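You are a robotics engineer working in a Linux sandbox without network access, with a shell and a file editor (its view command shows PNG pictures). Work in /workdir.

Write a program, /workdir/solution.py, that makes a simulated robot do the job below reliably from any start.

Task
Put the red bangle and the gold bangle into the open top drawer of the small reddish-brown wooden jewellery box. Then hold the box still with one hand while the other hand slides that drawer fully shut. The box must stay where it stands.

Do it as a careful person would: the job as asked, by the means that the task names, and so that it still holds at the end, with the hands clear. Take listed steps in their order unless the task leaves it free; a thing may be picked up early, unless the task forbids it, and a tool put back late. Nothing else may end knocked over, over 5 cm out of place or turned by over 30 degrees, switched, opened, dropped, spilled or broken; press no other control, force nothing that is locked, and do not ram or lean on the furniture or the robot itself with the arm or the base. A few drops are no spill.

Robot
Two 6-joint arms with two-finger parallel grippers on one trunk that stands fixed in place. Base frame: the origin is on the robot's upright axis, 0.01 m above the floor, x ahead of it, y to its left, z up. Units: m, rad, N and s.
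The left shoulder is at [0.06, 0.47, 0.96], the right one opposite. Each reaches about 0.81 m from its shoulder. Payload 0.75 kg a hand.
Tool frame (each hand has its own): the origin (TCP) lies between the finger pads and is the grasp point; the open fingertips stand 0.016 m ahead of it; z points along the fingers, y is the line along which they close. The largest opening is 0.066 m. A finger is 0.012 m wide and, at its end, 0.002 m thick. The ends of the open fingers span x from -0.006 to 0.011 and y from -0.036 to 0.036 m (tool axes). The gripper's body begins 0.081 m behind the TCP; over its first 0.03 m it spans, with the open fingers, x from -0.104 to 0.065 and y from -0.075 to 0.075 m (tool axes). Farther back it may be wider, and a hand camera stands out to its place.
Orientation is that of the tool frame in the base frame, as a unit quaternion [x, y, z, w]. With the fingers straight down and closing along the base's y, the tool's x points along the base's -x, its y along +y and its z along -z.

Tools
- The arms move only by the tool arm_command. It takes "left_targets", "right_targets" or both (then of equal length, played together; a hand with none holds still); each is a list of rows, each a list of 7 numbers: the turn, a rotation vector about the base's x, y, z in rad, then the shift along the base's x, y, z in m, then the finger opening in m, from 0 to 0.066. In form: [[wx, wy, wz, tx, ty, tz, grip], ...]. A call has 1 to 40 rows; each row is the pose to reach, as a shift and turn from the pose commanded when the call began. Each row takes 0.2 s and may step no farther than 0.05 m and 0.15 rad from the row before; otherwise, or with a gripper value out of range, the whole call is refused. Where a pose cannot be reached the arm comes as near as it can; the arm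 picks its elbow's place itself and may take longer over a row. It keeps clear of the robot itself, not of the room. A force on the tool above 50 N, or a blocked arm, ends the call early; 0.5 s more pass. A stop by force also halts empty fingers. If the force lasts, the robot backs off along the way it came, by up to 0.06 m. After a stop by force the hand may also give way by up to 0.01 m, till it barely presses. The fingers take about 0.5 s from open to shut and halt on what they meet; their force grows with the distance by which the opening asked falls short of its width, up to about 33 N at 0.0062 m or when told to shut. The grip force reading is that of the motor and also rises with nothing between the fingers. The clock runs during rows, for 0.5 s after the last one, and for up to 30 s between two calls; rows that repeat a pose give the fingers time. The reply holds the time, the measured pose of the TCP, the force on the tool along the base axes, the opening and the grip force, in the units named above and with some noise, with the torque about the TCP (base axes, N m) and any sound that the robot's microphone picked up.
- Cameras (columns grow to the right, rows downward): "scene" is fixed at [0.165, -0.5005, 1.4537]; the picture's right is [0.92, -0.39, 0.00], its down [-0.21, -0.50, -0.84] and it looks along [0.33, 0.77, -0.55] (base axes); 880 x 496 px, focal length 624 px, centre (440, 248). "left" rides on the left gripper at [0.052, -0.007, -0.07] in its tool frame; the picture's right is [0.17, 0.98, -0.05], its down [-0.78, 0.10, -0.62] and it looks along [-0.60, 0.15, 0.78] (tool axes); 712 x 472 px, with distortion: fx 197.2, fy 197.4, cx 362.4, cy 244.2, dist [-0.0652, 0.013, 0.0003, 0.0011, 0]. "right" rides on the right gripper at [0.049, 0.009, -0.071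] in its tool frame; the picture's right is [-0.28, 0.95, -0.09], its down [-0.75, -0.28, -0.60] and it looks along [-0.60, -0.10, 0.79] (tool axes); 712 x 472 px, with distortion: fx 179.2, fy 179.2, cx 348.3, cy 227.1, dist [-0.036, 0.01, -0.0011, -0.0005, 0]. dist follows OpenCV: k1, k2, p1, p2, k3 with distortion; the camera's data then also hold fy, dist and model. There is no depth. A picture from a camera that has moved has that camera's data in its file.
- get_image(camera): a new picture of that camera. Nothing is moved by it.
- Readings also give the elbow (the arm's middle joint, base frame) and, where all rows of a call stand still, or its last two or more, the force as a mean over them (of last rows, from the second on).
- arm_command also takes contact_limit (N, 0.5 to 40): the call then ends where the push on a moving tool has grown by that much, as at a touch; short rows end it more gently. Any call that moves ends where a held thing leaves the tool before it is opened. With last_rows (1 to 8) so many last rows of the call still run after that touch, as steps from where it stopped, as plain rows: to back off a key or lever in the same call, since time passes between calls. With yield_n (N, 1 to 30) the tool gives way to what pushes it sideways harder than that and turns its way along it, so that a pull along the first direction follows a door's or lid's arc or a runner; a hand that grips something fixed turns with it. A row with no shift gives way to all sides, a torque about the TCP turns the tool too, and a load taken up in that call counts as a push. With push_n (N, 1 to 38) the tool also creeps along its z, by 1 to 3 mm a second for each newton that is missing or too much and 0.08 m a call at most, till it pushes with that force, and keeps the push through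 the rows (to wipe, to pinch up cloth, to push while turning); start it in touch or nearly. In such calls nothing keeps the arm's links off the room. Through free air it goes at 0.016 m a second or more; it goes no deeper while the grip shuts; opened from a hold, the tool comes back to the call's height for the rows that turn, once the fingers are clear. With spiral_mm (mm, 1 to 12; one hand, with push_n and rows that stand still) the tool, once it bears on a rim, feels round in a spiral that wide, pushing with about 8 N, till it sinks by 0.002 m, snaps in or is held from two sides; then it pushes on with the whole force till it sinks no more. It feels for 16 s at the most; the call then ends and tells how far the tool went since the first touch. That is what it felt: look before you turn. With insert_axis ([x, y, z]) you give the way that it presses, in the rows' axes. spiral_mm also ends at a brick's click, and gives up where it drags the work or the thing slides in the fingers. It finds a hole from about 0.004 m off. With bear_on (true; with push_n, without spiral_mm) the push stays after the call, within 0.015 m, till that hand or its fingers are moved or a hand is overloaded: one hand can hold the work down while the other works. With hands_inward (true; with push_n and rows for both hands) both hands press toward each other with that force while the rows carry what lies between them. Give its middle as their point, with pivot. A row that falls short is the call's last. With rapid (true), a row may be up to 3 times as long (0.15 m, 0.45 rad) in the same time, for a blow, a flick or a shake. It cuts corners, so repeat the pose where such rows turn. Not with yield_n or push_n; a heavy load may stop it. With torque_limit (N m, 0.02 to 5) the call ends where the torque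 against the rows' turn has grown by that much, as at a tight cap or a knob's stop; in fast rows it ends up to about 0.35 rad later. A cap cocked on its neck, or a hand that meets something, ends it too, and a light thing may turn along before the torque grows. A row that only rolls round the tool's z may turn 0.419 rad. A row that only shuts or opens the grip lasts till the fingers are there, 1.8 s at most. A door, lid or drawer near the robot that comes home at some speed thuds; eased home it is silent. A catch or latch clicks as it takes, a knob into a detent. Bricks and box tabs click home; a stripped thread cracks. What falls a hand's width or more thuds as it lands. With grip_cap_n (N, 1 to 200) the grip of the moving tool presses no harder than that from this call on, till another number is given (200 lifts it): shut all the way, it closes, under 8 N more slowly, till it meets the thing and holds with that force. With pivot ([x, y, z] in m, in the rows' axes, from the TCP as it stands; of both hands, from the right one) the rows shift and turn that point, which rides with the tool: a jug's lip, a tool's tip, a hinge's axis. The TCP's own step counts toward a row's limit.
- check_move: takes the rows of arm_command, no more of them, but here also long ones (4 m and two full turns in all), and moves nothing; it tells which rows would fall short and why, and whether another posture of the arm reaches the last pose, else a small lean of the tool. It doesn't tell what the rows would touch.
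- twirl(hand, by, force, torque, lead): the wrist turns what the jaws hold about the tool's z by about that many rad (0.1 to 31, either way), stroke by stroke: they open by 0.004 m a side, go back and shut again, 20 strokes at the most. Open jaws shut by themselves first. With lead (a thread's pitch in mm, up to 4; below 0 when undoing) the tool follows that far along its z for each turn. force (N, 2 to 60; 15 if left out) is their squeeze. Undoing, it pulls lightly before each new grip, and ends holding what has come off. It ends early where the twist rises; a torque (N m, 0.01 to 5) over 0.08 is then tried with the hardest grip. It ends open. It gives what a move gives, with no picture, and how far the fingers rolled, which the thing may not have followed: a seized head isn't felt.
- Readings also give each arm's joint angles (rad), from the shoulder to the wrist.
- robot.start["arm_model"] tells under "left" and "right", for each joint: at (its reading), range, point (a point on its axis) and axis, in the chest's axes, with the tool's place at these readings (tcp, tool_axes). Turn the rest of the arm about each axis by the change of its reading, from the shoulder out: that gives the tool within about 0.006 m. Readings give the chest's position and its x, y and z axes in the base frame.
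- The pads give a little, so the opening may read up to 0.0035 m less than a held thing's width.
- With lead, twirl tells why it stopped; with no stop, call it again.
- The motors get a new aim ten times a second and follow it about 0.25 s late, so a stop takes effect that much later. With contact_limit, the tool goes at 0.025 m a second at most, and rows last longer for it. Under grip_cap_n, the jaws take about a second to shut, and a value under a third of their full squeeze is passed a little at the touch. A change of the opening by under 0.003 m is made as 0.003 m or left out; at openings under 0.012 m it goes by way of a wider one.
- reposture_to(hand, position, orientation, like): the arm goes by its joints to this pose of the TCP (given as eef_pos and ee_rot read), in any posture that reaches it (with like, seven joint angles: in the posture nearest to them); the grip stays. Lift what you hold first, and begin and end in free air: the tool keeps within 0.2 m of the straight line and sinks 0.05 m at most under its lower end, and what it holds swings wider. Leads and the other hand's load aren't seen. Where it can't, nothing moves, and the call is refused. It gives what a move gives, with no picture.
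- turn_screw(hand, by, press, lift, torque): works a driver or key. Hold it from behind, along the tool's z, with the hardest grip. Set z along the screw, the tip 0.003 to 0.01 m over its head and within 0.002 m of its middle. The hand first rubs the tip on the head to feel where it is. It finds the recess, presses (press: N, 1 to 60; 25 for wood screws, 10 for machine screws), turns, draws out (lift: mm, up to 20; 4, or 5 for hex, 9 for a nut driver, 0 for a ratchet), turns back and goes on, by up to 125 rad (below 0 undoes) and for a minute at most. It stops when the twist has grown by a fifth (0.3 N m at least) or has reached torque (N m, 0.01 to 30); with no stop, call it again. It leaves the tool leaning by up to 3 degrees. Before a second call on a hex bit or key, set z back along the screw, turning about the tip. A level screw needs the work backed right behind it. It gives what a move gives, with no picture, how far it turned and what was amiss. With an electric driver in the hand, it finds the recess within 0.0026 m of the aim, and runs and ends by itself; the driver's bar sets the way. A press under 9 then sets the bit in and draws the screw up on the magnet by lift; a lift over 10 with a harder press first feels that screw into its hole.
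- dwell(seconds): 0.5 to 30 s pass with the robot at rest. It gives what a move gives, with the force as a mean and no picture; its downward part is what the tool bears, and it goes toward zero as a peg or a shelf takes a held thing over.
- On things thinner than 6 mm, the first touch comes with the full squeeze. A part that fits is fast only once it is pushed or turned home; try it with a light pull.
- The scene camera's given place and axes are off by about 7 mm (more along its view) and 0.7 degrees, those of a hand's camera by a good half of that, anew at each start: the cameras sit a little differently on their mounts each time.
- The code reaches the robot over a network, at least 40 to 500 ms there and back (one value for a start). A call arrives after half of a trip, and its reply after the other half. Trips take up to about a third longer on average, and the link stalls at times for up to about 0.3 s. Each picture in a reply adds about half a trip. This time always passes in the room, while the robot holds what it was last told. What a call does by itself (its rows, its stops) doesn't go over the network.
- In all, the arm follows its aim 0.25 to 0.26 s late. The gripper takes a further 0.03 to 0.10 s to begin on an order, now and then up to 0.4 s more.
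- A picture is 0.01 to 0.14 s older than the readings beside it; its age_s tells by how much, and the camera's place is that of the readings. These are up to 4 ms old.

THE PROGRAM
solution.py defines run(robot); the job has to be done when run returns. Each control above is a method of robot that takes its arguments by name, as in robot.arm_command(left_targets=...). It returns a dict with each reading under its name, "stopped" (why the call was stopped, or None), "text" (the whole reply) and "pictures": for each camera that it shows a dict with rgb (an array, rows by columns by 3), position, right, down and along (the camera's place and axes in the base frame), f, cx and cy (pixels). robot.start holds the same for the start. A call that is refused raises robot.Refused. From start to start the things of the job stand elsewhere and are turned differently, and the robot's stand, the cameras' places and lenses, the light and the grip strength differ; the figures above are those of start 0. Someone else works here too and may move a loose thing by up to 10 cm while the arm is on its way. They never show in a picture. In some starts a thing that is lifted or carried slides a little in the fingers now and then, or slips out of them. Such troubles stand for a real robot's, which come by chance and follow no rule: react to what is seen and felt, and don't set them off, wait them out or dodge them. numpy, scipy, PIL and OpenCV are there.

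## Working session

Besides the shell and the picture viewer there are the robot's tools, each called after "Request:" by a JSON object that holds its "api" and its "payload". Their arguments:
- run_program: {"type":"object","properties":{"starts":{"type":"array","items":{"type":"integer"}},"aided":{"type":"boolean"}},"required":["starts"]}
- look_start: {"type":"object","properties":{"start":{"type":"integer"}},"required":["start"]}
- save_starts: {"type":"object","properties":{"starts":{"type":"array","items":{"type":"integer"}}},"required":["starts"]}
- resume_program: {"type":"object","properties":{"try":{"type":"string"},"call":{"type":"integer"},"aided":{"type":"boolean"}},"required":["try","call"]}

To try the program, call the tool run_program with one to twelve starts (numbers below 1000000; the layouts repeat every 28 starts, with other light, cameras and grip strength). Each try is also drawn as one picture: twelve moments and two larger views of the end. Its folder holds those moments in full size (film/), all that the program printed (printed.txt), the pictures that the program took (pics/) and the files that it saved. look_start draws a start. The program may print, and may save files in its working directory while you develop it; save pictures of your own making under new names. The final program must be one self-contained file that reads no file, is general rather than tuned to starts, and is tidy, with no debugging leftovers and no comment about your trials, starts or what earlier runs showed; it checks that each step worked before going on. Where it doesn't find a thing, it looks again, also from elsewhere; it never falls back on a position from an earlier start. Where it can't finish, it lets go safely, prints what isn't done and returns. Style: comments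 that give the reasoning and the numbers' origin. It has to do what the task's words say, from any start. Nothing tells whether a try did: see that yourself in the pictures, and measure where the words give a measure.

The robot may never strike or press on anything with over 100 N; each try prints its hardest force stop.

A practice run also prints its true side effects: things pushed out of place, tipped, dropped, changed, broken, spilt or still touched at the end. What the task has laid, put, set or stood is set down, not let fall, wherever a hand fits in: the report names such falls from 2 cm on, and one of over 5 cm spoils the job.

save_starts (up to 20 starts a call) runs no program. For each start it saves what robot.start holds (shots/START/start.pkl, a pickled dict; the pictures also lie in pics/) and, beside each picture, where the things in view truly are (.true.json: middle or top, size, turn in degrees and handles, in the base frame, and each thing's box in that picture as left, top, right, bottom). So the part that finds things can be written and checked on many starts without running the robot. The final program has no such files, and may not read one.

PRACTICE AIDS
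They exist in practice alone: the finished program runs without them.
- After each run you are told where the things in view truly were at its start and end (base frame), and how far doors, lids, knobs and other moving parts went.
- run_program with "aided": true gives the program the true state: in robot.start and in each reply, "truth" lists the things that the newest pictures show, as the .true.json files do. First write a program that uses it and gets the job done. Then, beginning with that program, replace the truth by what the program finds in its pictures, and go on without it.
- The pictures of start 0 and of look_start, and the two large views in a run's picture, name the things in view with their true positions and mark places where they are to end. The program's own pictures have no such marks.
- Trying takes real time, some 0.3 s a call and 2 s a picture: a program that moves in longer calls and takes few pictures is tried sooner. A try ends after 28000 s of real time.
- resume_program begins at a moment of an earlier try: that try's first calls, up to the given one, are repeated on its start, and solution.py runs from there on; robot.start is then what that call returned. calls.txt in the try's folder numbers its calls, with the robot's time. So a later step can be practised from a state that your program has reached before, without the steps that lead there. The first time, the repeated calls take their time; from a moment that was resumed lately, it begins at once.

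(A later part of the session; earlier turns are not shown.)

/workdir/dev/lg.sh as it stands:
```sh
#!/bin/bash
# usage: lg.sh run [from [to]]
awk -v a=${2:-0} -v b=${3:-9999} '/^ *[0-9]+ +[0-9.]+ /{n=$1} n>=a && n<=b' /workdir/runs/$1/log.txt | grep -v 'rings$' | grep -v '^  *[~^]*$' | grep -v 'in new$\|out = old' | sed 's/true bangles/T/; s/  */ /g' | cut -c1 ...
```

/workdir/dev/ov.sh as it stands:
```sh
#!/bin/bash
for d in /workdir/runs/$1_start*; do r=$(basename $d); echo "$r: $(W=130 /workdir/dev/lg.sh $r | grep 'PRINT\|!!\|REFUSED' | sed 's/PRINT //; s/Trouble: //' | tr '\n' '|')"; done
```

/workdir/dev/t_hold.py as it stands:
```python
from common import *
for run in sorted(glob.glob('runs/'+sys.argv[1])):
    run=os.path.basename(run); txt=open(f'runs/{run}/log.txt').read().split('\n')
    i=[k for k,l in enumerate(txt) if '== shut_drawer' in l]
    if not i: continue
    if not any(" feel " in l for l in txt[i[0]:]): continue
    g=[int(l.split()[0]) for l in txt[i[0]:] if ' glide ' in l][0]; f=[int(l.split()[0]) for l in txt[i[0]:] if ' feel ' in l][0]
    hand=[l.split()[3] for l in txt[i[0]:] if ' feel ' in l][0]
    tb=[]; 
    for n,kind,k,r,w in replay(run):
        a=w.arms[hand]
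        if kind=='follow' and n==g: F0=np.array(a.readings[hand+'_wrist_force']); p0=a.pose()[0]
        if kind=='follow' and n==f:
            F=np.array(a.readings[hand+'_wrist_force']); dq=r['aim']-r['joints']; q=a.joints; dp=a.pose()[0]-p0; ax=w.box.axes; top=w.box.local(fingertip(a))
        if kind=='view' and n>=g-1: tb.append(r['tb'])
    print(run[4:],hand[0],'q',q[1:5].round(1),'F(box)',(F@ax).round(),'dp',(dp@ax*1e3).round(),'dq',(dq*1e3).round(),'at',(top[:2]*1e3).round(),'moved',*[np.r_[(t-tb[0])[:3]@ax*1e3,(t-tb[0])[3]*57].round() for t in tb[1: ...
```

View /workdir/runs/016_start31/film.png

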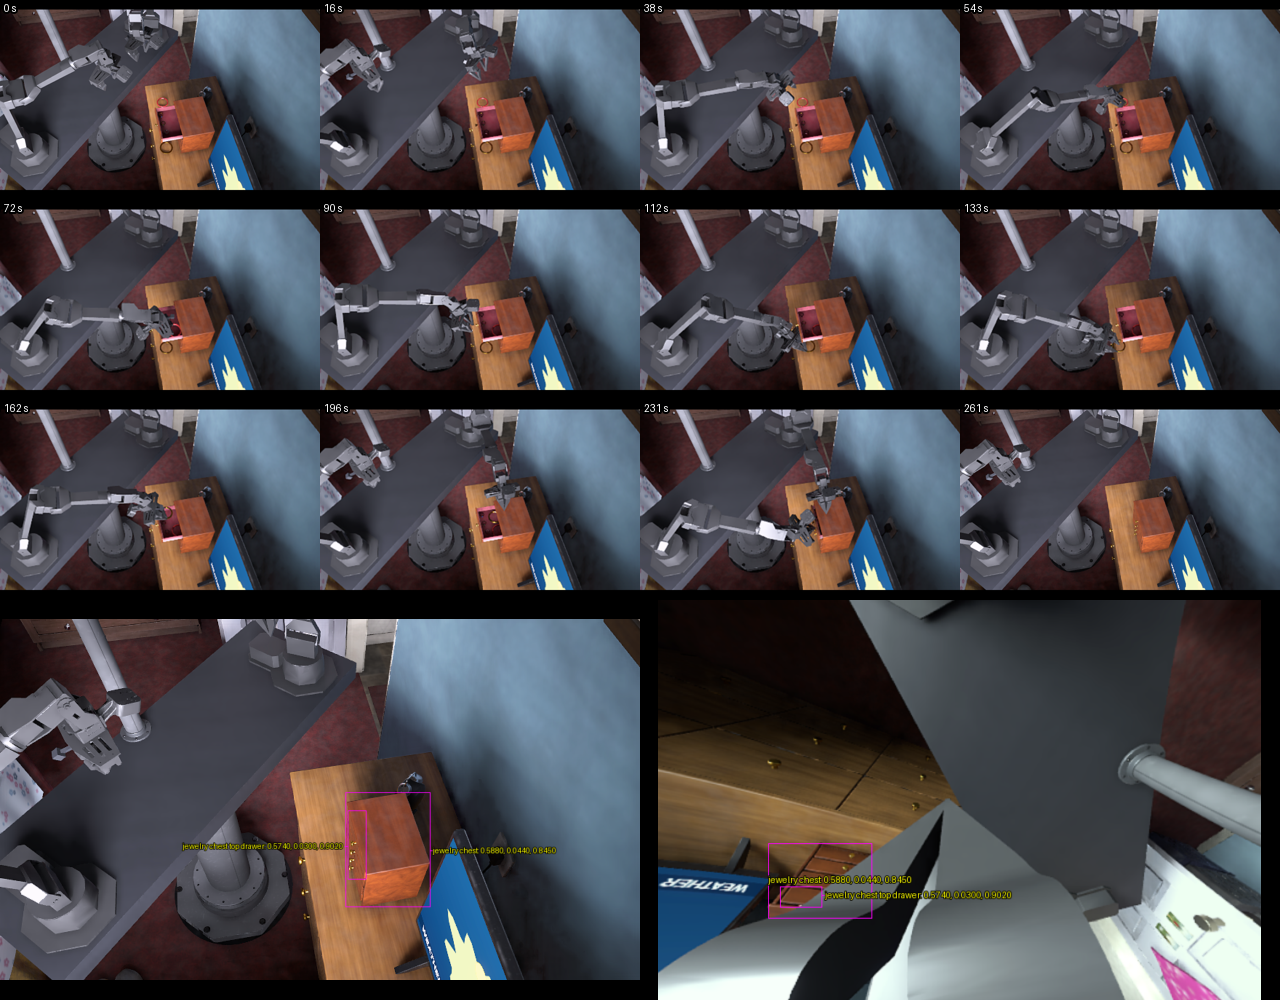

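Request:
{"api": "run_program", "payload": {"starts": [36,37,38,40,43,44,45,48,51,52,53,55], "aided": true}}

```text
start 36: the program ran to its end; ended at 191 s after 133 calls; force stops 0; side effects: none; picture: runs/017_start36/film.png
truly, at the start (base frame, m): bangle middle [0.369, 0.156, 0.777], turned 64.0 degrees; jewels drawer4 top [0.548, 0.013, 0.922], turned -46.0 degrees; bangle middle [0.667, -0.157, 0.777], turned 10.0 degrees; jewelry chest middle [0.62, 0.083, 0.871], turned -46.0 degrees; jewelry chest top drawer middle [0.536, 0.001, 0.929], slid to 0.0969 (shut 0.0, open 0.099); finger ring middle [0.479, 0.024, 0.925], turned -45.0 degrees; finger ring middle [0.512, -0.009, 0.925], turned -47.0 degrees; finger ring middle [0.55, -0.04, 0.925], turned -43.0 degrees; jewelry chest third drawer middle [0.605, 0.069, 0.886], slid to 0.0 (shut 0.0, open 0.099)
truly, at the end (base frame, m): bangle middle [0.659, 0.073, 0.926], turned 62.0 degrees; bangle middle [0.602, 0.12, 0.926], turned 28.0 degrees; jewelry chest middle [0.622, 0.083, 0.871], turned -45.0 degrees; jewelry chest top drawer middle [0.607, 0.069, 0.929], slid to 0.0 (shut 0.0, open 0.099)
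truly, parts that move: jewelry chest top drawer slides from 0 (shut) to 99 (open) mm: 96.9 at the start, -0 to 96.9 on the way, 0 at the end; jewelry chest third drawer slides from 0 (shut) to 99 (open) mm: 0 at the start, 0 to 0 on the way, 0 at the end; jewelry chest second drawer slides from 0 (shut) to 99 (open) mm: 0 at the start, 0 to 0 on the way, 0 at the end; jewelry chest bottom drawer slides from 0 (shut) to 99 (open) mm: 0 at the start, 0 to 0 on the way, 0 at the end; bureau top left drawer slides from 0 (shut) to 320 (open) mm: 0 at the start, 0 to 0 on the way, 0 at the end; bureau top centre drawer slides from 0 (shut) to 320 (open) mm: 0 at the start, 0 to 0 on the way, 0 at the end

start 37: the program ran to its end; ended at 221 s after 141 calls; force stops 0; side effects: none; picture: runs/017_start37/film.png
truly, at the start (base frame, m): bangle middle [0.33, 0.165, 0.778], turned -9.0 degrees; jewels drawer4 top [0.518, 0.018, 0.923], turned -41.0 degrees; bangle middle [0.596, -0.126, 0.778], turned -65.0 degrees; jewelry chest middle [0.583, 0.093, 0.871], turned -41.0 degrees; jewelry chest top drawer middle [0.506, 0.004, 0.93], slid to 0.0971 (shut 0.0, open 0.099); finger ring middle [0.447, 0.022, 0.926], turned -40.0 degrees; finger ring middle [0.484, -0.008, 0.926], turned -42.0 degrees; finger ring middle [0.525, -0.035, 0.926], turned -38.0 degrees; jewelry chest third drawer middle [0.57, 0.078, 0.887], slid to 0.0 (shut 0.0, open 0.099); jewelry chest second drawer middle [0.57, 0.078, 0.844], slid to 0.0 (shut 0.0, open 0.099); alarm clock middle [0.552, 0.324, 0.848], turned -59.0 degrees; jewelry chest bottom drawer middle [0.57, 0.078, 0.801], slid to 0.0 (shut 0.0, open 0.099)
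truly, at the end (base frame, m): bangle middle [0.562, 0.132, 0.927], turned -71.0 degrees; bangle middle [0.622, 0.082, 0.927], turned -50.0 degrees; jewelry chest middle [0.584, 0.093, 0.871], turned -41.0 degrees; jewelry chest top drawer middle [0.57, 0.078, 0.93], slid to 0.0 (shut 0.0, open 0.099)
truly, parts that move: jewelry chest top drawer slides from 0 (shut) to 99 (open) mm: 97.1 at the start, -0 to 97.1 on the way, 0 at the end; jewelry chest third drawer slides from 0 (shut) to 99 (open) mm: 0 at the start, 0 to 0 on the way, 0 at the end; jewelry chest second drawer slides from 0 (shut) to 99 (open) mm: 0 at the start, 0 to 0 on the way, 0 at the end; jewelry chest bottom drawer slides from 0 (shut) to 99 (open) mm: 0 at the start, 0 to 0 on the way, 0 at the end; bureau top left drawer slides from 0 (shut) to 321 (open) mm: 0 at the start, 0 to 0 on the way, 0 at the end; bureau middle left drawer slides from 0 (shut) to 321 (open) mm: 0 at the start, 0 to 0 on the way, 0 at the end; bureau top centre drawer slides from 0 (shut) to 321 (open) mm: 0 at the start, 0 to 0 on the way, 0 at the end

start 38: the program ran to its end; ended at 218 s after 131 calls; force stops 0; side effects: none; picture: runs/017_start38/film.png
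truly, at the start (base frame, m): bangle middle [0.351, 0.156, 0.777], turned -33.0 degrees; jewels drawer4 top [0.461, -0.077, 0.92], turned -43.0 degrees; bangle middle [0.622, -0.2, 0.777], turned -7.0 degrees; jewelry chest middle [0.53, -0.002, 0.869], turned -43.0 degrees; jewelry chest top drawer middle [0.449, -0.09, 0.927], slid to 0.0983 (shut 0.0, open 0.098); finger ring middle [0.392, -0.07, 0.923], turned -42.0 degrees; finger ring middle [0.427, -0.101, 0.923], turned -44.0 degrees; finger ring middle [0.466, -0.129, 0.923], turned -40.0 degrees; jewelry chest third drawer middle [0.516, -0.017, 0.885], slid to 0.0 (shut 0.0, open 0.098); jewelry chest second drawer middle [0.516, -0.017, 0.842], slid to 0.0 (shut 0.0, open 0.098); jewelry chest bottom drawer middle [0.516, -0.017, 0.799], slid to 0.0 (shut 0.0, open 0.098)
truly, at the end (base frame, m): bangle middle [0.568, -0.017, 0.924], turned -49.0 degrees; bangle middle [0.511, 0.032, 0.924], turned 17.0 degrees; jewelry chest middle [0.53, -0.002, 0.869], turned -43.0 degrees; jewelry chest top drawer middle [0.516, -0.017, 0.927], slid to 0.0 (shut 0.0, open 0.098)
truly, parts that move: jewelry chest top drawer slides from 0 (shut) to 98 (open) mm: 98.3 at the start, -0 to 98.3 on the way, 0 at the end; jewelry chest third drawer slides from 0 (shut) to 98 (open) mm: 0 at the start, 0 to 0 on the way, 0 at the end; jewelry chest second drawer slides from 0 (shut) to 98 (open) mm: 0 at the start, 0 to 0 on the way, 0 at the end; jewelry chest bottom drawer slides from 0 (shut) to 98 (open) mm: 0 at the start, 0 to 0 on the way, 0 at the end; bureau top left drawer slides from 0 (shut) to 318 (open) mm: 0 at the start, 0 to 0 on the way, 0 at the end; bureau top centre drawer slides from 0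 (shut) to 318 (open) mm: 0 at the start, 0 to 0 on the way, 0 at the end; bureau middle centre drawer slides from 0 (shut) to 318 (open) mm: 0 at the start, 0 to 0 on the way, 0 at the end

start 40: the program ran to its end; ended at 206 s after 143 calls; force stops 0; side effects: none; picture: runs/017_start40/film.png
truly, at the start (base frame, m): bangle middle [0.355, 0.182, 0.858], turned -86.0 degrees; jewels drawer4 top [0.463, -0.038, 1.016], turned -43.0 degrees; bangle middle [0.651, -0.154, 0.858], turned -106.0 degrees; jewelry chest middle [0.537, 0.042, 0.959], turned -43.0 degrees; jewelry chest top drawer middle [0.45, -0.052, 1.023], slid to 0.1057 (shut 0.0, open 0.108); alarm clock middle [0.622, 0.332, 0.934], turned -57.0 degrees
truly, at the end (base frame, m): bangle middle [0.581, 0.028, 1.02], turned -104.0 degrees; bangle middle [0.521, 0.08, 1.02], turned -90.0 degrees; jewelry chest middle [0.538, 0.043, 0.959], turned -42.0 degrees; jewelry chest top drawer middle [0.523, 0.026, 1.023], slid to 0.0 (shut 0.0, open 0.108)
truly, parts that move: jewelry chest top drawer slides from 0 (shut) to 108 (open) mm: 105.7 at the start, -0 to 105.7 on the way, 0 at the end; jewelry chest third drawer slides from 0 (shut) to 108 (open) mm: 0 at the start, 0 to 0 on the way, 0 at the end; jewelry chest second drawer slides from 0 (shut) to 108 (open) mm: 0 at the start, 0 to 0 on the way, 0 at the end; jewelry chest bottom drawer slides from 0 (shut) to 108 (open) mm: 0 at the start, 0 to 0 on the way, 0 at the end; bureau top left drawer slides from 0 (shut) to 349 (open) mm: 0 at the start, 0 to 0 on the way, 0 at the end; bureau top centre drawer slides from 0 (shut) to 349 (open) mm: 0 at the start, 0 to 0 on the way, 0 at the end

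start 43: the program ran to its end; ended at 205 s after 132 calls; force stops 0; side effects: none; picture: runs/017_start43/film.png
truly, at the start (base frame, m): bangle middle [0.429, 0.033, 0.772], turned 69.0 degrees; jewels drawer4 top [0.532, -0.039, 0.917], turned -49.0 degrees; bangle middle [0.593, -0.178, 0.772], turned -32.0 degrees; jewelry chest middle [0.608, 0.028, 0.865], turned -49.0 degrees; jewelry chest top drawer middle [0.519, -0.051, 0.923], slid to 0.0985 (shut 0.0, open 0.098); finger ring middle [0.532, -0.092, 0.919], turned -46.0 degrees; jewelry chest third drawer middle [0.593, 0.014, 0.881], slid to 0.0 (shut 0.0, open 0.098)
truly, at the end (base frame, m): bangle middle [0.639, 0.008, 0.92], turned 94.0 degrees; bangle middle [0.597, 0.07, 0.92], turned -92.0 degrees; jewelry chest middle [0.609, 0.028, 0.865], turned -49.0 degrees; jewelry chest top drawer middle [0.593, 0.014, 0.923], slid to 0.0 (shut 0.0, open 0.098)
truly, parts that move: jewelry chest top drawer slides from 0 (shut) to 98 (open) mm: 98.5 at the start, -0 to 98.5 on the way, 0 at the end; jewelry chest third drawer slides from 0 (shut) to 98 (open) mm: 0 at the start, 0 to 0 on the way, 0 at the end; jewelry chest second drawer slides from 0 (shut) to 98 (open) mm: 0 at the start, 0 to 0 on the way, 0 at the end; jewelry chest bottom drawer slides from 0 (shut) to 98 (open) mm: 0 at the start, 0 to 0 on the way, 0 at the end; bureau top left drawer slides from 0 (shut) to 319 (open) mm: 0 at the start, 0 to 0 on the way, 0 at the end; bureau middle left drawer slides from 0 (shut) to 319 (open) mm: 0 at the start, 0 to 0 on the way, 0 at the end; bureau top centre drawer slides from 0 (shut) to 319 (open) mm: 0 at the start, 0 to 0 on the way, 0 at the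 end

start 44: the program ran to its end; ended at 262 s after 176 calls; force stops 0; side effects: bangle was let fall 4 cm into its place; picture: runs/017_start44/film.png
truly, at the start (base frame, m): bangle middle [0.526, 0.144, 0.835], turned 86.0 degrees; jewels drawer4 top [0.508, -0.083, 0.991], turned -98.0 degrees; bangle middle [0.491, -0.264, 0.835], turned 161.0 degrees; jewelry chest middle [0.617, -0.098, 0.935], turned -98.0 degrees; jewelry chest top drawer middle [0.489, -0.08, 0.999], slid to 0.107 (shut 0.0, open 0.107); finger ring middle [0.464, -0.12, 0.994], turned -95.0 degrees
truly, at the end (base frame, m): bangle middle [0.618, -0.054, 0.999], turned 85.0 degrees; jewelry chest middle [0.618, -0.098, 0.935], turned -98.0 degrees; jewelry chest top drawer middle [0.596, -0.095, 0.999], slid to 0.0 (shut 0.0, open 0.107)
truly, parts that move: jewelry chest top drawer slides from 0 (shut) to 107 (open) mm: 107 at the start, -0 to 107 on the way, 0 at the end; jewelry chest third drawer slides from 0 (shut) to 107 (open) mm: 0 at the start, 0 to 0 on the way, 0 at the end; jewelry chest second drawer slides from 0 (shut) to 107 (open) mm: 0 at the start, 0 to 0 on the way, 0 at the end; jewelry chest bottom drawer slides from 0 (shut) to 107 (open) mm: 0 at the start, 0 to 0 on the way, 0 at the end; bureau top left drawer slides from 0 (shut) to 346 (open) mm: 0 at the start, 0 to 0 on the way, 0 at the end; bureau top centre drawer slides from 0 (shut) to 346 (open) mm: 0 at the start, 0 to 0 on the way, 0 at the end

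start 45: the program ran to its end; ended at 198 s after 141 calls; force stops 0; side effects: none; picture: runs/017_start45/film.png
truly, at the start (base frame, m): bangle middle [0.566, 0.197, 0.865], turned 19.0 degrees; jewels drawer4 top [0.438, 0.022, 1.025], turned -123.0 degrees; bangle middle [0.504, -0.276, 0.865], turned 16.0 degrees; jewelry chest middle [0.53, -0.039, 0.968], turned -123.0 degrees; jewelry chest top drawer middle [0.422, 0.033, 1.033], slid to 0.1068 (shut 0.0, open 0.109); finger ring middle [0.433, 0.1, 1.028], turned -123.0 degrees; finger ring middle [0.406, 0.055, 1.028], turned -124.0 degrees
truly, at the end (base frame, m): bangle middle [0.568, -0.009, 1.029], turned 9.0 degrees; bangle middle [0.521, -0.086, 1.029], turned 14.0 degrees; jewelry chest middle [0.531, -0.039, 0.968], turned -124.0 degrees; jewelry chest top drawer middle [0.512, -0.026, 1.033], slid to 0.0 (shut 0.0, open 0.109)
truly, parts that move: jewelry chest top drawer slides from 0 (shut) to 109 (open) mm: 106.8 at the start, -0 to 106.8 on the way, 0 at the end; jewelry chest third drawer slides from 0 (shut) to 109 (open) mm: 0 at the start, 0 to 0 on the way, 0 at the end; jewelry chest second drawer slides from 0 (shut) to 109 (open) mm: 0 at the start, 0 to 0 on the way, 0 at the end; jewelry chest bottom drawer slides from 0 (shut) to 109 (open) mm: 0 at the start, 0 to 0 on the way, 0 at the end; bureau top left drawer slides from 0 (shut) to 353 (open) mm: 0 at the start, 0 to 0 on the way, 0 at the end; bureau top centre drawer slides from 0 (shut) to 353 (open) mm: 0 at the start, 0 to 0 on the way, 0 at the end

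start 48: the program ran to its end; ended at 198 s after 137 calls; force stops 0; side effects: none; picture: runs/017_start48/film.png
truly, at the start (base frame, m): bangle middle [0.303, 0.193, 0.875], turned -104.0 degrees; jewels drawer4 top [0.51, 0.03, 1.036], turned -52.0 degrees; bangle middle [0.519, -0.121, 0.875], turned 77.0 degrees; jewelry chest middle [0.592, 0.095, 0.978], turned -52.0 degrees; jewelry chest top drawer middle [0.495, 0.018, 1.043], slid to 0.1014 (shut 0.0, open 0.11); alarm clock middle [0.63, 0.303, 0.952], turned -7.0 degrees
truly, at the end (base frame, m): bangle middle [0.579, 0.142, 1.04], turned -57.0 degrees; bangle middle [0.635, 0.065, 1.04], turned 94.0 degrees; jewelry chest middle [0.593, 0.096, 0.978], turned -51.0 degrees; jewelry chest top drawer middle [0.575, 0.082, 1.043], slid to 0.0 (shut 0.0, open 0.11); finger ring middle [0.515, 0.113, 1.039], turned -51.0 degrees
truly, parts that move: jewelry chest top drawer slides from 0 (shut) to 110 (open) mm: 101.4 at the start, -0 to 101.4 on the way, 0 at the end; jewelry chest third drawer slides from 0 (shut) to 110 (open) mm: 0 at the start, 0 to 0 on the way, 0 at the end; jewelry chest second drawer slides from 0 (shut) to 110 (open) mm: 0 at the start, 0 to 0 on the way, 0 at the end; jewelry chest bottom drawer slides from 0 (shut) to 110 (open) mm: 0 at the start, 0 to 0 on the way, 0 at the end; bureau top left drawer slides from 0 (shut) to 356 (open) mm: 0 at the start, 0 to 0 on the way, 0 at the end; bureau top centre drawer slides from 0 (shut) to 356 (open) mm: 0 at the start, 0 to 0 on the way, 0 at the end

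start 51: the program ran to its end; ended at 245 s after 139 calls; force stops 0; side effects: none; picture: runs/017_start51/film.png
truly, at the start (base frame, m): bangle middle [0.369, 0.046, 0.872], turned -9.0 degrees; jewels drawer4 top [0.524, 0.011, 1.033], turned -46.0 degrees; bangle middle [0.534, -0.103, 0.872], turned 13.0 degrees; jewelry chest middle [0.605, 0.09, 0.975], turned -46.0 degrees; jewelry chest top drawer middle [0.51, -0.003, 1.041], slid to 0.1103 (shut 0.0, open 0.11); alarm clock middle [0.555, 0.346, 0.95], turned -37.0 degrees
truly, at the end (base frame, m): bangle middle [0.656, 0.068, 1.037], turned -24.0 degrees; bangle middle [0.589, 0.13, 1.037], turned 17.0 degrees; jewelry chest middle [0.605, 0.09, 0.975], turned -46.0 degrees; jewelry chest top drawer middle [0.589, 0.074, 1.041], slid to 0.0 (shut 0.0, open 0.11)
truly, parts that move: jewelry chest top drawer slides from 0 (shut) to 110 (open) mm: 110.3 at the start, -0 to 110.3 on the way, 0 at the end; jewelry chest third drawer slides from 0 (shut) to 110 (open) mm: 0 at the start, 0 to 0 on the way, 0 at the end; jewelry chest second drawer slides from 0 (shut) to 110 (open) mm: 0 at the start, 0 to 0 on the way, 0 at the end; jewelry chest bottom drawer slides from 0 (shut) to 110 (open) mm: 0 at the start, 0 to 0 on the way, 0 at the end; bureau top left drawer slides from 0 (shut) to 357 (open) mm: 0 at the start, 0 to 0 on the way, 0 at the end; bureau top centre drawer slides from 0 (shut) to 357 (open) mm: 0 at the start, 0 to 0 on the way, 0 at the end

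start 52: the program ran to its end; ended at 248 s after 181 calls; force stops 0; side effects: none; picture: runs/017_start52/film.png
truly, at the start (base frame, m): bangle middle [0.309, 0.172, 0.84], turned 119.0 degrees; jewels drawer4 top [0.535, -0.068, 0.995], turned -17.0 degrees; bangle middle [0.648, -0.204, 0.84], turned -43.0 degrees; jewelry chest middle [0.566, 0.036, 0.939], turned -17.0 degrees; jewelry chest top drawer middle [0.529, -0.086, 1.002], slid to 0.1056 (shut 0.0, open 0.106); alarm clock middle [0.576, 0.277, 0.915], turned -49.0 degrees; finger ring middle [0.464, -0.094, 0.998], turned -17.0 degrees; finger ring middle [0.513, -0.107, 0.998], turned -18.0 degrees
truly, at the end (base frame, m): jewelry chest middle [0.566, 0.036, 0.939], turned -17.0 degrees; jewelry chest top drawer middle [0.56, 0.015, 1.002], slid to 0.0 (shut 0.0, open 0.106)
truly, parts that move: jewelry chest top drawer slides from 0 (shut) to 106 (open) mm: 105.6 at the start, -0 to 105.6 on the way, 0 at the end; jewelry chest third drawer slides from 0 (shut) to 106 (open) mm: 0 at the start, 0 to 0 on the way, 0 at the end; jewelry chest second drawer slides from 0 (shut) to 106 (open) mm: 0 at the start, 0 to 0 on the way, 0 at the end; jewelry chest bottom drawer slides from 0 (shut) to 106 (open) mm: 0 at the start, 0 to 0 on the way, 0 at the end; bureau top left drawer slides from 0 (shut) to 342 (open) mm: 0 at the start, 0 to 0 on the way, 0 at the end; bureau top centre drawer slides from 0 (shut) to 342 (open) mm: 0 at the start, 0 to 0 on the way, 0 at the end

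start 53: the program ran to its end; ended at 213 s after 145 calls; force stops 0; side effects: none; picture: runs/017_start53/film.png
truly, at the start (base frame, m): bangle middle [0.407, 0.148, 0.841], turned 99.0 degrees; jewels drawer4 top [0.472, -0.047, 0.996], turned -36.0 degrees; bangle middle [0.7, -0.217, 0.841], turned -80.0 degrees; jewelry chest middle [0.536, 0.041, 0.941], turned -36.0 degrees; jewelry chest top drawer middle [0.461, -0.063, 1.004], slid to 0.106 (shut 0.0, open 0.106); finger ring middle [0.484, -0.103, 0.999], turned -33.0 degrees
truly, at the end (base frame, m): bangle middle [0.509, 0.079, 1.001], turned 148.0 degrees; bangle middle [0.573, 0.029, 1.001], turned -64.0 degrees; jewelry chest middle [0.536, 0.041, 0.941], turned -36.0 degrees; jewelry chest top drawer middle [0.523, 0.023, 1.004], slid to 0.0 (shut 0.0, open 0.106); finger ring middle [0.459, 0.037, 0.999], turned -35.0 degrees
truly, parts that move: jewelry chest top drawer slides from 0 (shut) to 106 (open) mm: 106 at the start, -0 to 106 on the way, 0 at the end; jewelry chest third drawer slides from 0 (shut) to 106 (open) mm: 0 at the start, 0 to 0 on the way, 0 at the end; jewelry chest second drawer slides from 0 (shut) to 106 (open) mm: 0 at the start, 0 to 0 on the way, 0 at the end; jewelry chest bottom drawer slides from 0 (shut) to 106 (open) mm: 0 at the start, 0 to 0 on the way, 0 at the end; bureau top left drawer slides from 0 (shut) to 343 (open) mm: 0 at the start, 0 to 0 on the way, 0 at the end; bureau top centre drawer slides from 0 (shut) to 343 (open) mm: 0 at the start, 0 to 0 on the way, 0 at the end

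start 55: the program ran to its end; ended at 197 s after 151 calls; force stops 0; side effects: none; picture: runs/017_start55/film.png
truly, at the start (base frame, m): bangle middle [0.426, 0.212, 0.851], turned 161.0 degrees; jewels drawer4 top [0.478, -0.024, 1.01], turned -66.0 degrees; bangle middle [0.647, -0.201, 0.851], turned 8.0 degrees; jewelry chest middle [0.579, 0.022, 0.953], turned -66.0 degrees; jewelry chest top drawer middle [0.46, -0.032, 1.017], slid to 0.1082 (shut 0.0, open 0.108); finger ring middle [0.46, -0.079, 1.013], turned -63.0 degrees
truly, at the end (base frame, m): bangle middle [0.584, 0.077, 1.014], turned 166.0 degrees; bangle middle [0.622, 0.0, 1.014], turned 10.0 degrees; jewelry chest middle [0.591, 0.028, 0.953], turned -62.0 degrees; jewelry chest top drawer middle [0.571, 0.017, 1.017], slid to 0.0 (shut 0.0, open 0.108)
truly, parts that move: jewelry chest top drawer slides from 0 (shut) to 108 (open) mm: 108.2 at the start, -0 to 108.2 on the way, 0 at the end; jewelry chest third drawer slides from 0 (shut) to 108 (open) mm: 0 at the start, 0 to 0 on the way, 0 at the end; jewelry chest second drawer slides from 0 (shut) to 108 (open) mm: 0 at the start, 0 to 0 on the way, 0 at the end; jewelry chest bottom drawer slides from 0 (shut) to 108 (open) mm: 0 at the start, 0 to 0 on the way, 0 at the end; bureau top left drawer slides from 0 (shut) to 350 (open) mm: 0 at the start, 0 to 0 on the way, 0 at the end; bureau top centre drawer slides from 0 (shut) to 350 (open) mm: 0 at the start, 0 to 0 on the way, 0 at the end
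```

```bash
cd /workdir; dev/ov.sh 017; OMP_NUM_THREADS=1 python dev/t_hold.py '017*' | tail -14; W=330 dev/lg.sh 017_start55 90 160 | grep -v rings
```

```text
017_start36: 133 190.7 Done.|
017_start37: 141 220.8 Done.|
017_start38: 131 217.9 Done.|
017_start40: 143 206.2 Done.|
017_start43: 132 204.5 Done.|
017_start44:  81 125.5 something is in the right hand's way|121 184.4 !! arm_command stopped in row 1 (right hand): the held thing left the tool; the commanded pose is now the measured one {|121 184.4 the bangle slipped out of the right hand|176 262.1 Done.|
017_start45: 141 197.9 Done.|
017_start48: 137 197.9 Done.|
017_start51: 139 244.9 Done.|
017_start52: 141 189.3 the drawer is not seen to be shut|181 248.0 Done.|
017_start53: 145 213.0 Done.|
017_start55: 151 196.7 Done.|
start36 l q [0.9 0.7 0.2 0.9] F(box) [ 5. -1. 18.] dp [  1.   0. -11.] dq [ 0. 44. -2. -1. 10.  3.] at [-25. -35.] moved [1. 1. 0. 1.]
start37 l q [0.8 0.8 0.  1. ] F(box) [ 6.  2. 20.] dp [ 1.  0. -3.] dq [ 0. 28. 18. -1. -5. -2.] at [-22. -36.] moved [1. 1. 0. 0.]
start38 l q [0.9 0.7 0.  1. ] F(box) [11. -3. 18.] dp [ 0. -1. -8.] dq [ 2. 19. 10. -8. -4.  2.] at [-24. -38.] moved [0. 0. 0. 0.] [0. 0. 0. 0.]
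start40 l q [0.7 0.8 0.1 0.8] F(box) [21. -2. 20.] dp [ -1.  -0. -11.] dq [ 2. 50. 17. -6.  9.  1.] at [  1. -34.] moved [0. 0. 0. 0.] [0. 1. 0. 1.]
start43 l q [0.9 0.8 0.  0.7] F(box) [-1. -0. 11.] dp [  4.   0. -10.] dq [-1. 13.  7.  2. 14. -1.] at [-20. -33.] moved [0. 0. 0. 0.] [1. 1. 0. 0.]
start44 r q [0.7 0.9 0.5 0.9] F(box) [-6. 11. 19.] dp [  0.   1. -12.] dq [  2.  48.   4. -11.  15.  -3.] at [ 25. -33.] moved [0. 0. 0. 0.] [-0.  1.  0.  0.]
start45 r q [ 0.5  1.  -0.   0.8] F(box) [-16.   4.  22.] dp [  0.   2. -11.] dq [ 2. 46. 18.  1. 17. -2.] at [ 24. -33.] moved [0. 0. 0. 0.] [-1.  1.  0. -1.]
start48 l q [ 0.6  0.8 -0.4  1. ] F(box) [19.  8. 20.] dp [ -2.  -1. -10.] dq [-1. 47. 21.  9. 11.  5.] at [-24. -35.] moved [0. 0. 0. 0.] [-0.  1.  0.  1.]
start51 l q [ 0.5  1.  -0.4  1. ] F(box) [18.  7. 20.] dp [ -1.  -3. -12.] dq [ 2. 45.  8. 17. 15.  4.] at [-79. -39.] moved [0. 0. 0. 0.]
start52 l q [ 0.7  0.8 -0.   1. ] F(box) [13. -8. 19.] dp [ 1.  1. -6.] dq [-1. 57. 10.  0. 16. -0.] at [-80. -35.] moved [0. 0. 0. 0.] [0. 0. 0. 0.]
start53 l q [0.6 1.  0.  0.8] F(box) [17. -3. 18.] dp [  3.  -1. -12.] dq [ 0. 28. 19. -1. 15. -3.] at [-22. -36.] moved [0. 0. 0. 0.]
start55 l q [ 0.7  0.8 -0.   0.8] F(box) [19.  8. 20.] dp [ -2.   1. -10.] dq [-2. 56.  6. -1. 19.  3.] at [-24. -34.] moved [0. 0. 0. 0.] [-1. 13.  0.  4.]
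 90 132.0 view left ok 0.68 80 boxerr [0.4 0.4 -0.8 0.0 -1.4 0.3] cam [-0.3 0.1 -0.5 0.1 1.8 0.9] T [-42 -84 153]t0 [37 -86 153]t0
 91 133.3 glide left [0 -2 -1] F [24 -23 10]
 92 136.9 travel right [0 -1 -2] q [0.84 0.17 1.74 -0.06 0.39 0.02] bias [-5 -3 5 12 -5 -12] open 0.0
 93 136.9 view right ok 0.77 58 boxerr [1.0 0.6 -0.8 0.0 -1.5 0.6] cam [-0.0 -0.6 2.4 -1.2 3.5 -0.6] T [-42 -84 153]t0 [37 -87 153]t0 [-38 -18 24]t0
 94 138.3 glide right [1 -2 -1] F [-10 -10 -2]
111 151.2 feel left exp 10.9 went 9.9 2.5/0.0/9 5.6/0.0/6 7.7/0.2/8 8.9/1.3/10 8.5/3.9/9 8.9/5.8/10 8.6/8.3/10 8.7/10.5/12 9.7/11.7/13 8.6/15.0/14 9.5/16.4/14 8.9/19.3/15 9.3/21.1/16 9.0/23.7/15 9.0/25.8/17 9.2/27.9/18 9.9/29.4/20 
145 178.6 push right 118.9 10.5/0.0/15 22.0/0.0/16 34.0/0.0/15 45.7/0.0/16 57.2/0.0/17 69.8/0.0/17 81.8/0.0/17 93.9/0.0/20 95.6/0.0/19 97.0/0.0/19 97.7/0.4/19 100.4/0.0/20 101.2/0.4/20 102.4/0.3/20 104.3/0.0/20 106.1/0.0/20 107.0/0.2/20 108.9/0.0/20 110.9/0.0/20 112.2/0.0/19 113.9/0.0/19 115.4/0.0/20 116.9/0.0/21 117.6/0.5/25 11
146 183.0 back right [1 0 -1] open 0.0
147 185.3 back left [-2 -0 -1] open 0.0
148 190.2 travel left [1 -0 1] q [-1.30 -0.20 1.44 0.01 1.90 -0.01] bias [1 -1 2 -0 -1 -1] open 0.0
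149 192.3 travel right [0 -1 0] q [0.83 0.41 1.19 0.18 0.88 -0.83] bias [1 -2 -2 -4 4 5] open 0.0
150 192.3 view right ok 0.75 80 boxerr [-6.8 -3.0 0.4 -2.8 -1.6 -0.7] cam [1.1 -1.2 2.6 -3.0 6.2 -1.3] T [-43 20 153]t0 [36 21 153]t0
150 192.3 == clear_hands
151 196.7 travel right [3 -0 2] q [1.29 -0.20 1.43 -0.00 1.90 -0.01] bias [8 -3 3 -2 2 9] open 0.0
151 196.7 PRINT Done.
151 196.7 real 359 cpu 21
```

```bash
cd /workdir && W=190 dev/lg.sh 017_start44 15 130 | grep -v "fingers \["
```

```text
 15 37.5 travel right [-0 0 -1] q [1.30 -0.20 1.45 -0.00 1.89 0.01] bias [3 3 -0 -4 -1 2] open 0.0659
 16 42.7 travel left [-1 1 0] q [-0.71 0.69 1.31 0.13 0.66 2.87] bias [-2 4 -1 1 -1 -4] open 0.036
 17 42.7 view left NO 0.00 0 boxerr [-1.6 1.6 -0.4 0.1 -1.7 -1.0] cam [0.3 -0.4 0.2 -0.1 0.1 0.9] T [-209 -113 4]t0 [170 -93 4]t0 [-38 -15 24]t0
 17 42.7 rings [-213 -113 4] 0.88/1.27 [-16 -246 4] 0.43/0.58
 18 44.4 glide left [-0 -1 0] F [2 -3 6]
 19 44.4 view left NO 0.00 0 boxerr [-1.6 1.6 -0.4 0.1 -1.7 -1.0] cam [0.3 -0.4 0.3 -0.1 0.1 0.9] T [-209 -113 4]t0 [170 -93 4]t0
 19 44.4 rings [-213 -113 4] 0.89/1.30 [-31 -243 4] 0.44/0.13 [0 -284 3] 0.41/-0.32
 20 46.0 glide left [0 -0 -0] F [2 -2 4]
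 20 46.0 == pinch red
 26 51.0 feel left exp 11.5 went 11.4 2.5/0.0/6 6.1/0.0/5 8.6/0.0/6 11.1/0.0/7 11.5/1.8/10 11.4/4.1/15 
 28 52.8 grip left 0.017 0.0176 0.8
 30 54.7 feel left exp 0.1 went 0.6 [-0 -0 -0][-9 6 9]0.1/2.2/10 0.6/3.9/11 
 32 56.6 grip left 0 0.0068 20.6
 32 56.6 touched gap 0.2
 33 56.6 view left NO 0.00 0 boxerr [-1.5 1.5 -0.3 0.1 -1.7 -1.0] cam [0.3 -0.4 0.3 -0.3 0.1 0.9] T [-216 -110 4]t0 [170 -93 4]t0
 33 56.6 held [0.9 -32.0 12.4] -> [-2.1 -31.1 9.9] tilt 0 at [-218 -108 4] score 0.82/1.25 open 0.0068
 34 59.5 back left [-0 -0 3][-7 3 10][-2 -1 -1] open 0.0068
 34 59.5 == put_in red
 35 63.4 travel left [-2 0 -1] q [-0.96 0.91 0.47 0.19 1.05 2.78] bias [3 2 -2 -4 -3 5] open 0.0068
 36 63.4 view left ok 0.75 69 boxerr [1.0 1.5 -0.0 -0.0 -1.6 -0.5] cam [0.6 0.3 -0.4 -1.4 2.1 0.4] T [-37 -126 199]t13 [170 -95 4]t0
 36 63.4 held [-2.1 -31.1 9.9] -> [0.7 -31.4 9.8] tilt 6 at [-37 -125 199] score 0.82/1.31 open 0.0068
 36 63.4 lay tilt 48 tip 14 [-39 -86 157]
 37 65.3 glide left [1 -1 1] F [18 -28 6]
 38 67.5 glide left [2 1 -0] F [2 -3 6]
 39 68.8 glide left [-0 1 2] F [-16 21 -6]
 40 70.0 glide left [-1 0 2] F [-18 24 -6]
 45 74.7 feel left exp 10.9 went 9.4 2.7/0.0/1 6.2/0.0/6 7.9/0.6/5 9.3/1.5/5 9.4/3.6/7 
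 47 77.4 grip left 0.017 0.0166 0.1
 48 81.0 back left [2 1 0][2 -3 -4][1 -0 -2] open 0.0166
 49 81.0 view left ok 0.65 70 boxerr [1.3 1.5 -0.0 -0.1 -1.6 18.6] cam [0.6 0.3 -0.3 -1.4 2.1 0.4] T [-39 -85 156]t5 [170 -95 4]t0
 49 81.0 rings [278 71 4] 0.44/0.25 [-29 -268 4] 0.41/0.12 [57 -66 198] 0.42/0.35
 49 81.0 rings [-40 -84 151] 0.88/1.29 [52 -134 150] 0.47/0.46 [-45 -94 152] 0.64/1.00 [-46 -75 146] 0.77/1.14
 49 81.0 plan gold right cost 0.5 up [-0.28 0.00 -0.96] out [0 0 50]
 50 88.2 travel left [1 -2 1] q [-1.30 -0.20 1.43 0.00 1.90 0.01] bias [-1 1 4 1 0 -4] open 0.0166
 51 93.0 travel right [0 -1 -1] q [0.34 0.70 1.21 0.20 1.42 -2.26] bias [1 2 2 1 -2 -1] open 0.036
 52 93.0 view right NO 0.00 0 boxerr [1.3 1.5 -0.0 -0.1 -1.6 18.6] cam [0.6 0.1 -3.2 2.6 1.3 3.6] T [-39 -85 156]t5 [170 -95 4]t0
 52 93.0 rings [168 -94 4] 0.97/-0.45 [380 -198 3] 0.47/-0.25 [320 -206 5] 0.42/0.10
 53 94.9 glide right [1 1 0] F [-7 -3 3]
 54 94.9 view right NO 0.00 0 boxerr [1.3 1.5 -0.0 -0.1 -1.6 18.6] cam [0.6 0.1 -3.2 2.5 1.5 3.7] T [-39 -85 156]t5 [170 -95 4]t0
 54 94.9 rings [170 -93 4] 0.94/-0.49 [340 -166 5] 0.45/-0.13 [295 -188 4] 0.59/-0.17 [320 -199 4] 0.41/-0.23
 55 96.4 glide right [1 1 0] F [3 1 5]
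 55 96.4 == pinch gold
 61 101.5 feel right exp 11.9 went 13.3 2.7/0.0/5 5.6/0.0/6 8.6/0.0/5 11.9/0.0/6 12.9/1.3/9 13.3/3.2/17 
 63 103.4 grip right 0.017 0.0173 0.0
 65 105.1 feel right exp 0.0 went 0.1 [0 -1 0][10 3 11]0.1/2.2/10 0.1/4.4/14 
 67 107.0 grip right 0 0.0065 20.6
 67 107.0 touched gap -1.8
 68 107.0 view right NO 0.00 0 boxerr [1.4 1.2 -0.4 -0.1 -1.5 18.6] cam [0.5 0.1 -3.3 2.0 1.5 2.7] T [-39 -85 156]t5 [165 -93 4]t1
 68 107.0 held [7.5 -32.1 12.1] -> [7.6 -32.1 12.6] tilt 0 at [165 -90 4] score 0.80/-0.40 open 0.0065
 69 109.7 back right [-0 0 3][10 3 13][-0 -0 1] open 0.0065
 69 109.7 == put_in gold
 70 114.5 travel right [-2 -0 -3] q [0.74 0.72 0.66 0.04 1.51 -0.01] bias [-2 2 -0 5 0 -2] open 0.0065
 71 114.5 view right NO 0.45 88 boxerr [1.4 1.2 -0.4 -0.1 -1.5 18.6] cam [1.9 -0.9 -3.2 -1.9 -1.8 3.4] T [-39 -85 156]t5 [37 -124 192]t2
 71 114.5 held [7.6 -32.1 12.6] -> [7.3 -31.7 12.9] tilt 1 at [39 -123 189] score 0.82/-0.45 open 0.0065
 72 116.0 travel right [0 0 1] q [0.74 0.69 0.70 0.04 1.46 -0.02] bias [-2 2 3 6 -0 -3] open 0.0065
 73 116.0 view right NO 0.47 90 boxerr [1.4 1.2 -0.4 -0.1 -1.5 18.6] cam [1.9 -0.9 -3.2 -1.8 -1.8 3.4] T [-39 -85 156]t5 [37 -122 196]t4
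 73 116.0 held [7.3 -31.7 12.9] -> [7.5 -31.7 12.6] tilt 0 at [39 -121 193] score 0.82/-0.49 open 0.0065
 74 117.3 travel right [-2 1 0] q [0.74 0.69 0.70 0.05 1.47 -0.03] bias [-3 4 -1 1 1 -2] open 0.0065
 75 117.3 view right NO 0.49 92 boxerr [1.4 1.2 -0.4 -0.1 -1.5 18.6] cam [1.9 -0.9 -3.2 -1.8 -1.9 3.4] T [-39 -85 156]t5 [37 -124 195]t3
 75 117.3 held [7.5 -31.7 12.6] -> [7.7 -31.9 12.5] tilt 0 at [39 -123 192] score 0.82/-0.47 open 0.0065
 76 118.6 travel right [1 -1 -1] q [0.73 0.71 0.69 0.06 1.48 -0.03] bias [-1 1 3 1 -4 -2] open 0.0065
 76 118.6 lay tilt 17 tip 0 [39 -86 150]
 78 121.0 glide right [2 0 -3][-1 2 1] F [16 13 5]
 81 125.5 PRINT Trouble: something is in the right hand's way
 81 125.5 == clear_hands
 81 125.5 == put_on_table
 82 127.3 back right [2 -0 15][1 -0 15][-1 -0 13][0 -1 0] open 0.0065
 83 133.2 travel right [2 0 1] q [0.33 0.74 1.14 0.21 1.46 -2.28] bias [-1 -1 7 2 -3 -1] open 0.0065
 83 133.2 lay tilt 16 tip 1 [166 -91 3]
 84 134.8 glide right [1 0 0] F [2 2 5]
 92 141.6 feel right exp 20.5 went 20.5 3.6/0.0/6 6.0/0.0/6 9.9/0.0/6 12.2/0.0/6 14.7/0.0/5 18.0/0.0/5 20.5/0.0/6 20.5/2.2/10 
 94 143.5 grip right 0.017 0.0151 0.0
 95 145.7 back right [-0 -0 -0][5 2 7][-1 0 2] open 0.0173
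 96 150.5 travel right [1 0 -0] q [1.30 -0.20 1.44 -0.00 1.90 0.00] bias [-2 4 2 4 1 -2] open 0.0173
 97 150.5 view scene ok 0.72 191 boxerr [2.1 1.4 -0.6 0.1 -1.6 1.5] cam [0.2 0.4 -0.0 1.2 -1.0 -10.6] T [-39 -86 156]t5 [165 -93 4]t0
 97 150.5 rings [165 -93 4] 0.92/-0.19 [-255 181 4] 0.48/0.17 [-241 165 4] 0.44/0.22
 97 150.5 rings [-40 -83 151] 0.92/1.15 [-47 -73 147] 0.69/1.19 [-47 -98 148] 0.57/0.83 [11 -82 146] 0.57/1.05
 97 150.5 plan gold right cost 1.0 up [-0.60 0.00 -0.80] out [0 0 50]
 98 159.0 travel right [-0 -1 -2] q [0.28 0.46 1.72 0.83 0.75 -1.45] bias [-0 1 2 2 -1 -0] open 0.0364
 99 159.0 view right NO 0.00 0 boxerr [2.1 1.4 -0.6 0.1 -1.6 1.5] cam [1.3 -0.0 -3.6 2.2 -0.5 3.3] T [-39 -86 156]t5 [165 -93 4]t0 [-37 -18 24]t0
 99 159.0 rings [164 -87 4] 0.95/-0.35 [133 210 4] 0.45/0.23 [117 213 4] 0.41/0.26 [156 -81 -2] 0.85/-0.20
100 160.5 glide right [-1 -1 -1] F [-12 -3 3]
101 160.5 view right NO 0.00 0 boxerr [2.1 1.4 -0.6 0.1 -1.6 1.5] cam [1.3 -0.0 -3.6 2.2 -0.3 3.3] T [-39 -86 156]t5 [165 -93 4]t0
101 160.5 rings [165 -87 4] 0.91/-0.35 [141 220 4] 0.43/0.19 [169 -97 10] 0.58/-0.34 [168 -79 1] 0.55/-0.27
102 162.1 glide right [1 -1 1] F [2 0 5]
102 162.1 == pinch gold
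108 167.2 feel right exp 12.9 went 11.6 3.2/0.0/5 5.9/0.0/6 9.2/0.0/6 11.7/0.0/6 11.5/2.4/10 11.6/4.6/15 
110 169.0 grip right 0.017 0.0176 1.8
112 170.7 feel right exp 0.9 went -0.1 [0 -0 -0][3 -4 11]-0.2/2.5/14 -0.1/4.6/18 
114 172.6 grip right 0 0.0068 21.2
114 172.6 touched gap 1.2
115 172.6 view right NO 0.00 0 boxerr [1.9 1.4 -0.5 0.1 -1.6 1.5] cam [1.2 0.0 -3.6 3.1 0.4 3.6] T [-39 -86 156]t5 [159 -88 5]t2
115 172.6 held [6.5 -32.1 12.7] -> [2.3 -28.7 16.8] tilt 0 at [158 -85 4] score 0.73/-0.26 open 0.0068
116 175.2 back right [-1 0 3][-0 -6 16][-2 1 -2] open 0.0068
116 175.2 == put_in gold
117 179.6 travel right [-2 1 -1] q [0.87 0.59 0.97 -0.44 1.14 0.93] bias [-0 0 0 -4 -4 5] open 0.0068
118 179.6 view right ok 0.74 83 boxerr [2.0 0.6 -0.3 -0.1 -1.7 1.3] cam [0.4 -2.0 -3.5 -1.5 3.4 0.7] T [-40 -86 156]t5 [39 -118 197]t1
118 179.6 held [2.3 -28.7 16.8] -> [4.6 -29.8 16.1] tilt 2 at [38 -118 192] score 0.79/-0.24 open 0.0068
118 179.6 lay tilt 39 tip 0 [39 -75 150]
119 181.2 glide right [1 0 2] F [14 18 5]
120 183.2 glide right [-1 1 1] F [-3 1 6]
121 184.4 !! arm_command stopped in row 1 (right hand): the held thing left the tool; the commanded pose is now the measured one {}
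121 184.4 PRINT Trouble: the bangle slipped out of the right hand
121 184.4 == clear_hands
122 186.7 back right [-4 -0 4] open 0.0
123 190.9 travel right [-3 2 5] q [1.31 -0.20 1.42 0.00 1.91 0.02] bias [-13 7 9 -1 -10 -14] open 0.0
125 191.8 view scene ok 0.70 189 boxerr [0.9 0.7 -0.4 -0.2 -1.7 -1.2] cam [0.2 0.4 0.1 1.2 -1.4 -10.4] T [-40 -85 156]t5 [36 -107 153]t0
125 191.8 rings [-256 180 4] 0.47/0.18 [-198 117 4] 0.45/0.20 [-232 159 4] 0.42/0.21
125 191.8 rings [-40 -83 151] 0.92/1.16 [35 -107 152] 0.87/0.13 [36 -94 148] 0.70/0.32 [-42 -80 150] 0.88/1.15
125 191.8 == shut_drawer
126 200.4 travel right [0 -1 0] q [0.46 0.77 0.62 0.44 1.16 0.20] bias [1 -1 4 2 -4 1] open 0.0
127 200.4 view right ok 0.80 57 boxerr [1.6 -0.3 -0.9 -0.2 -1.5 -1.1] cam [1.9 -0.9 -3.1 1.4 -2.7 5.7] T [-40 -86 156]t5 [35 -108 154]t0
128 201.9 glide right [1 -1 1] F [26 12 8]
129 206.5 travel left [3 -4 -3] q [-1.14 0.67 1.28 1.34 0.63 -0.05] bias [-1 -11 19 8 -2 -9] open 0.0
130 206.5 view left ok 0.64 56 boxerr [2.2 -0.2 -0.9 -0.1 -1.6 -1.1] cam [0.7 -1.0 0.3 -5.9 -1.0 -1.0] T [-40 -86 156]t5 [35 -108 154]t0 [-39 -19 24]t0
```

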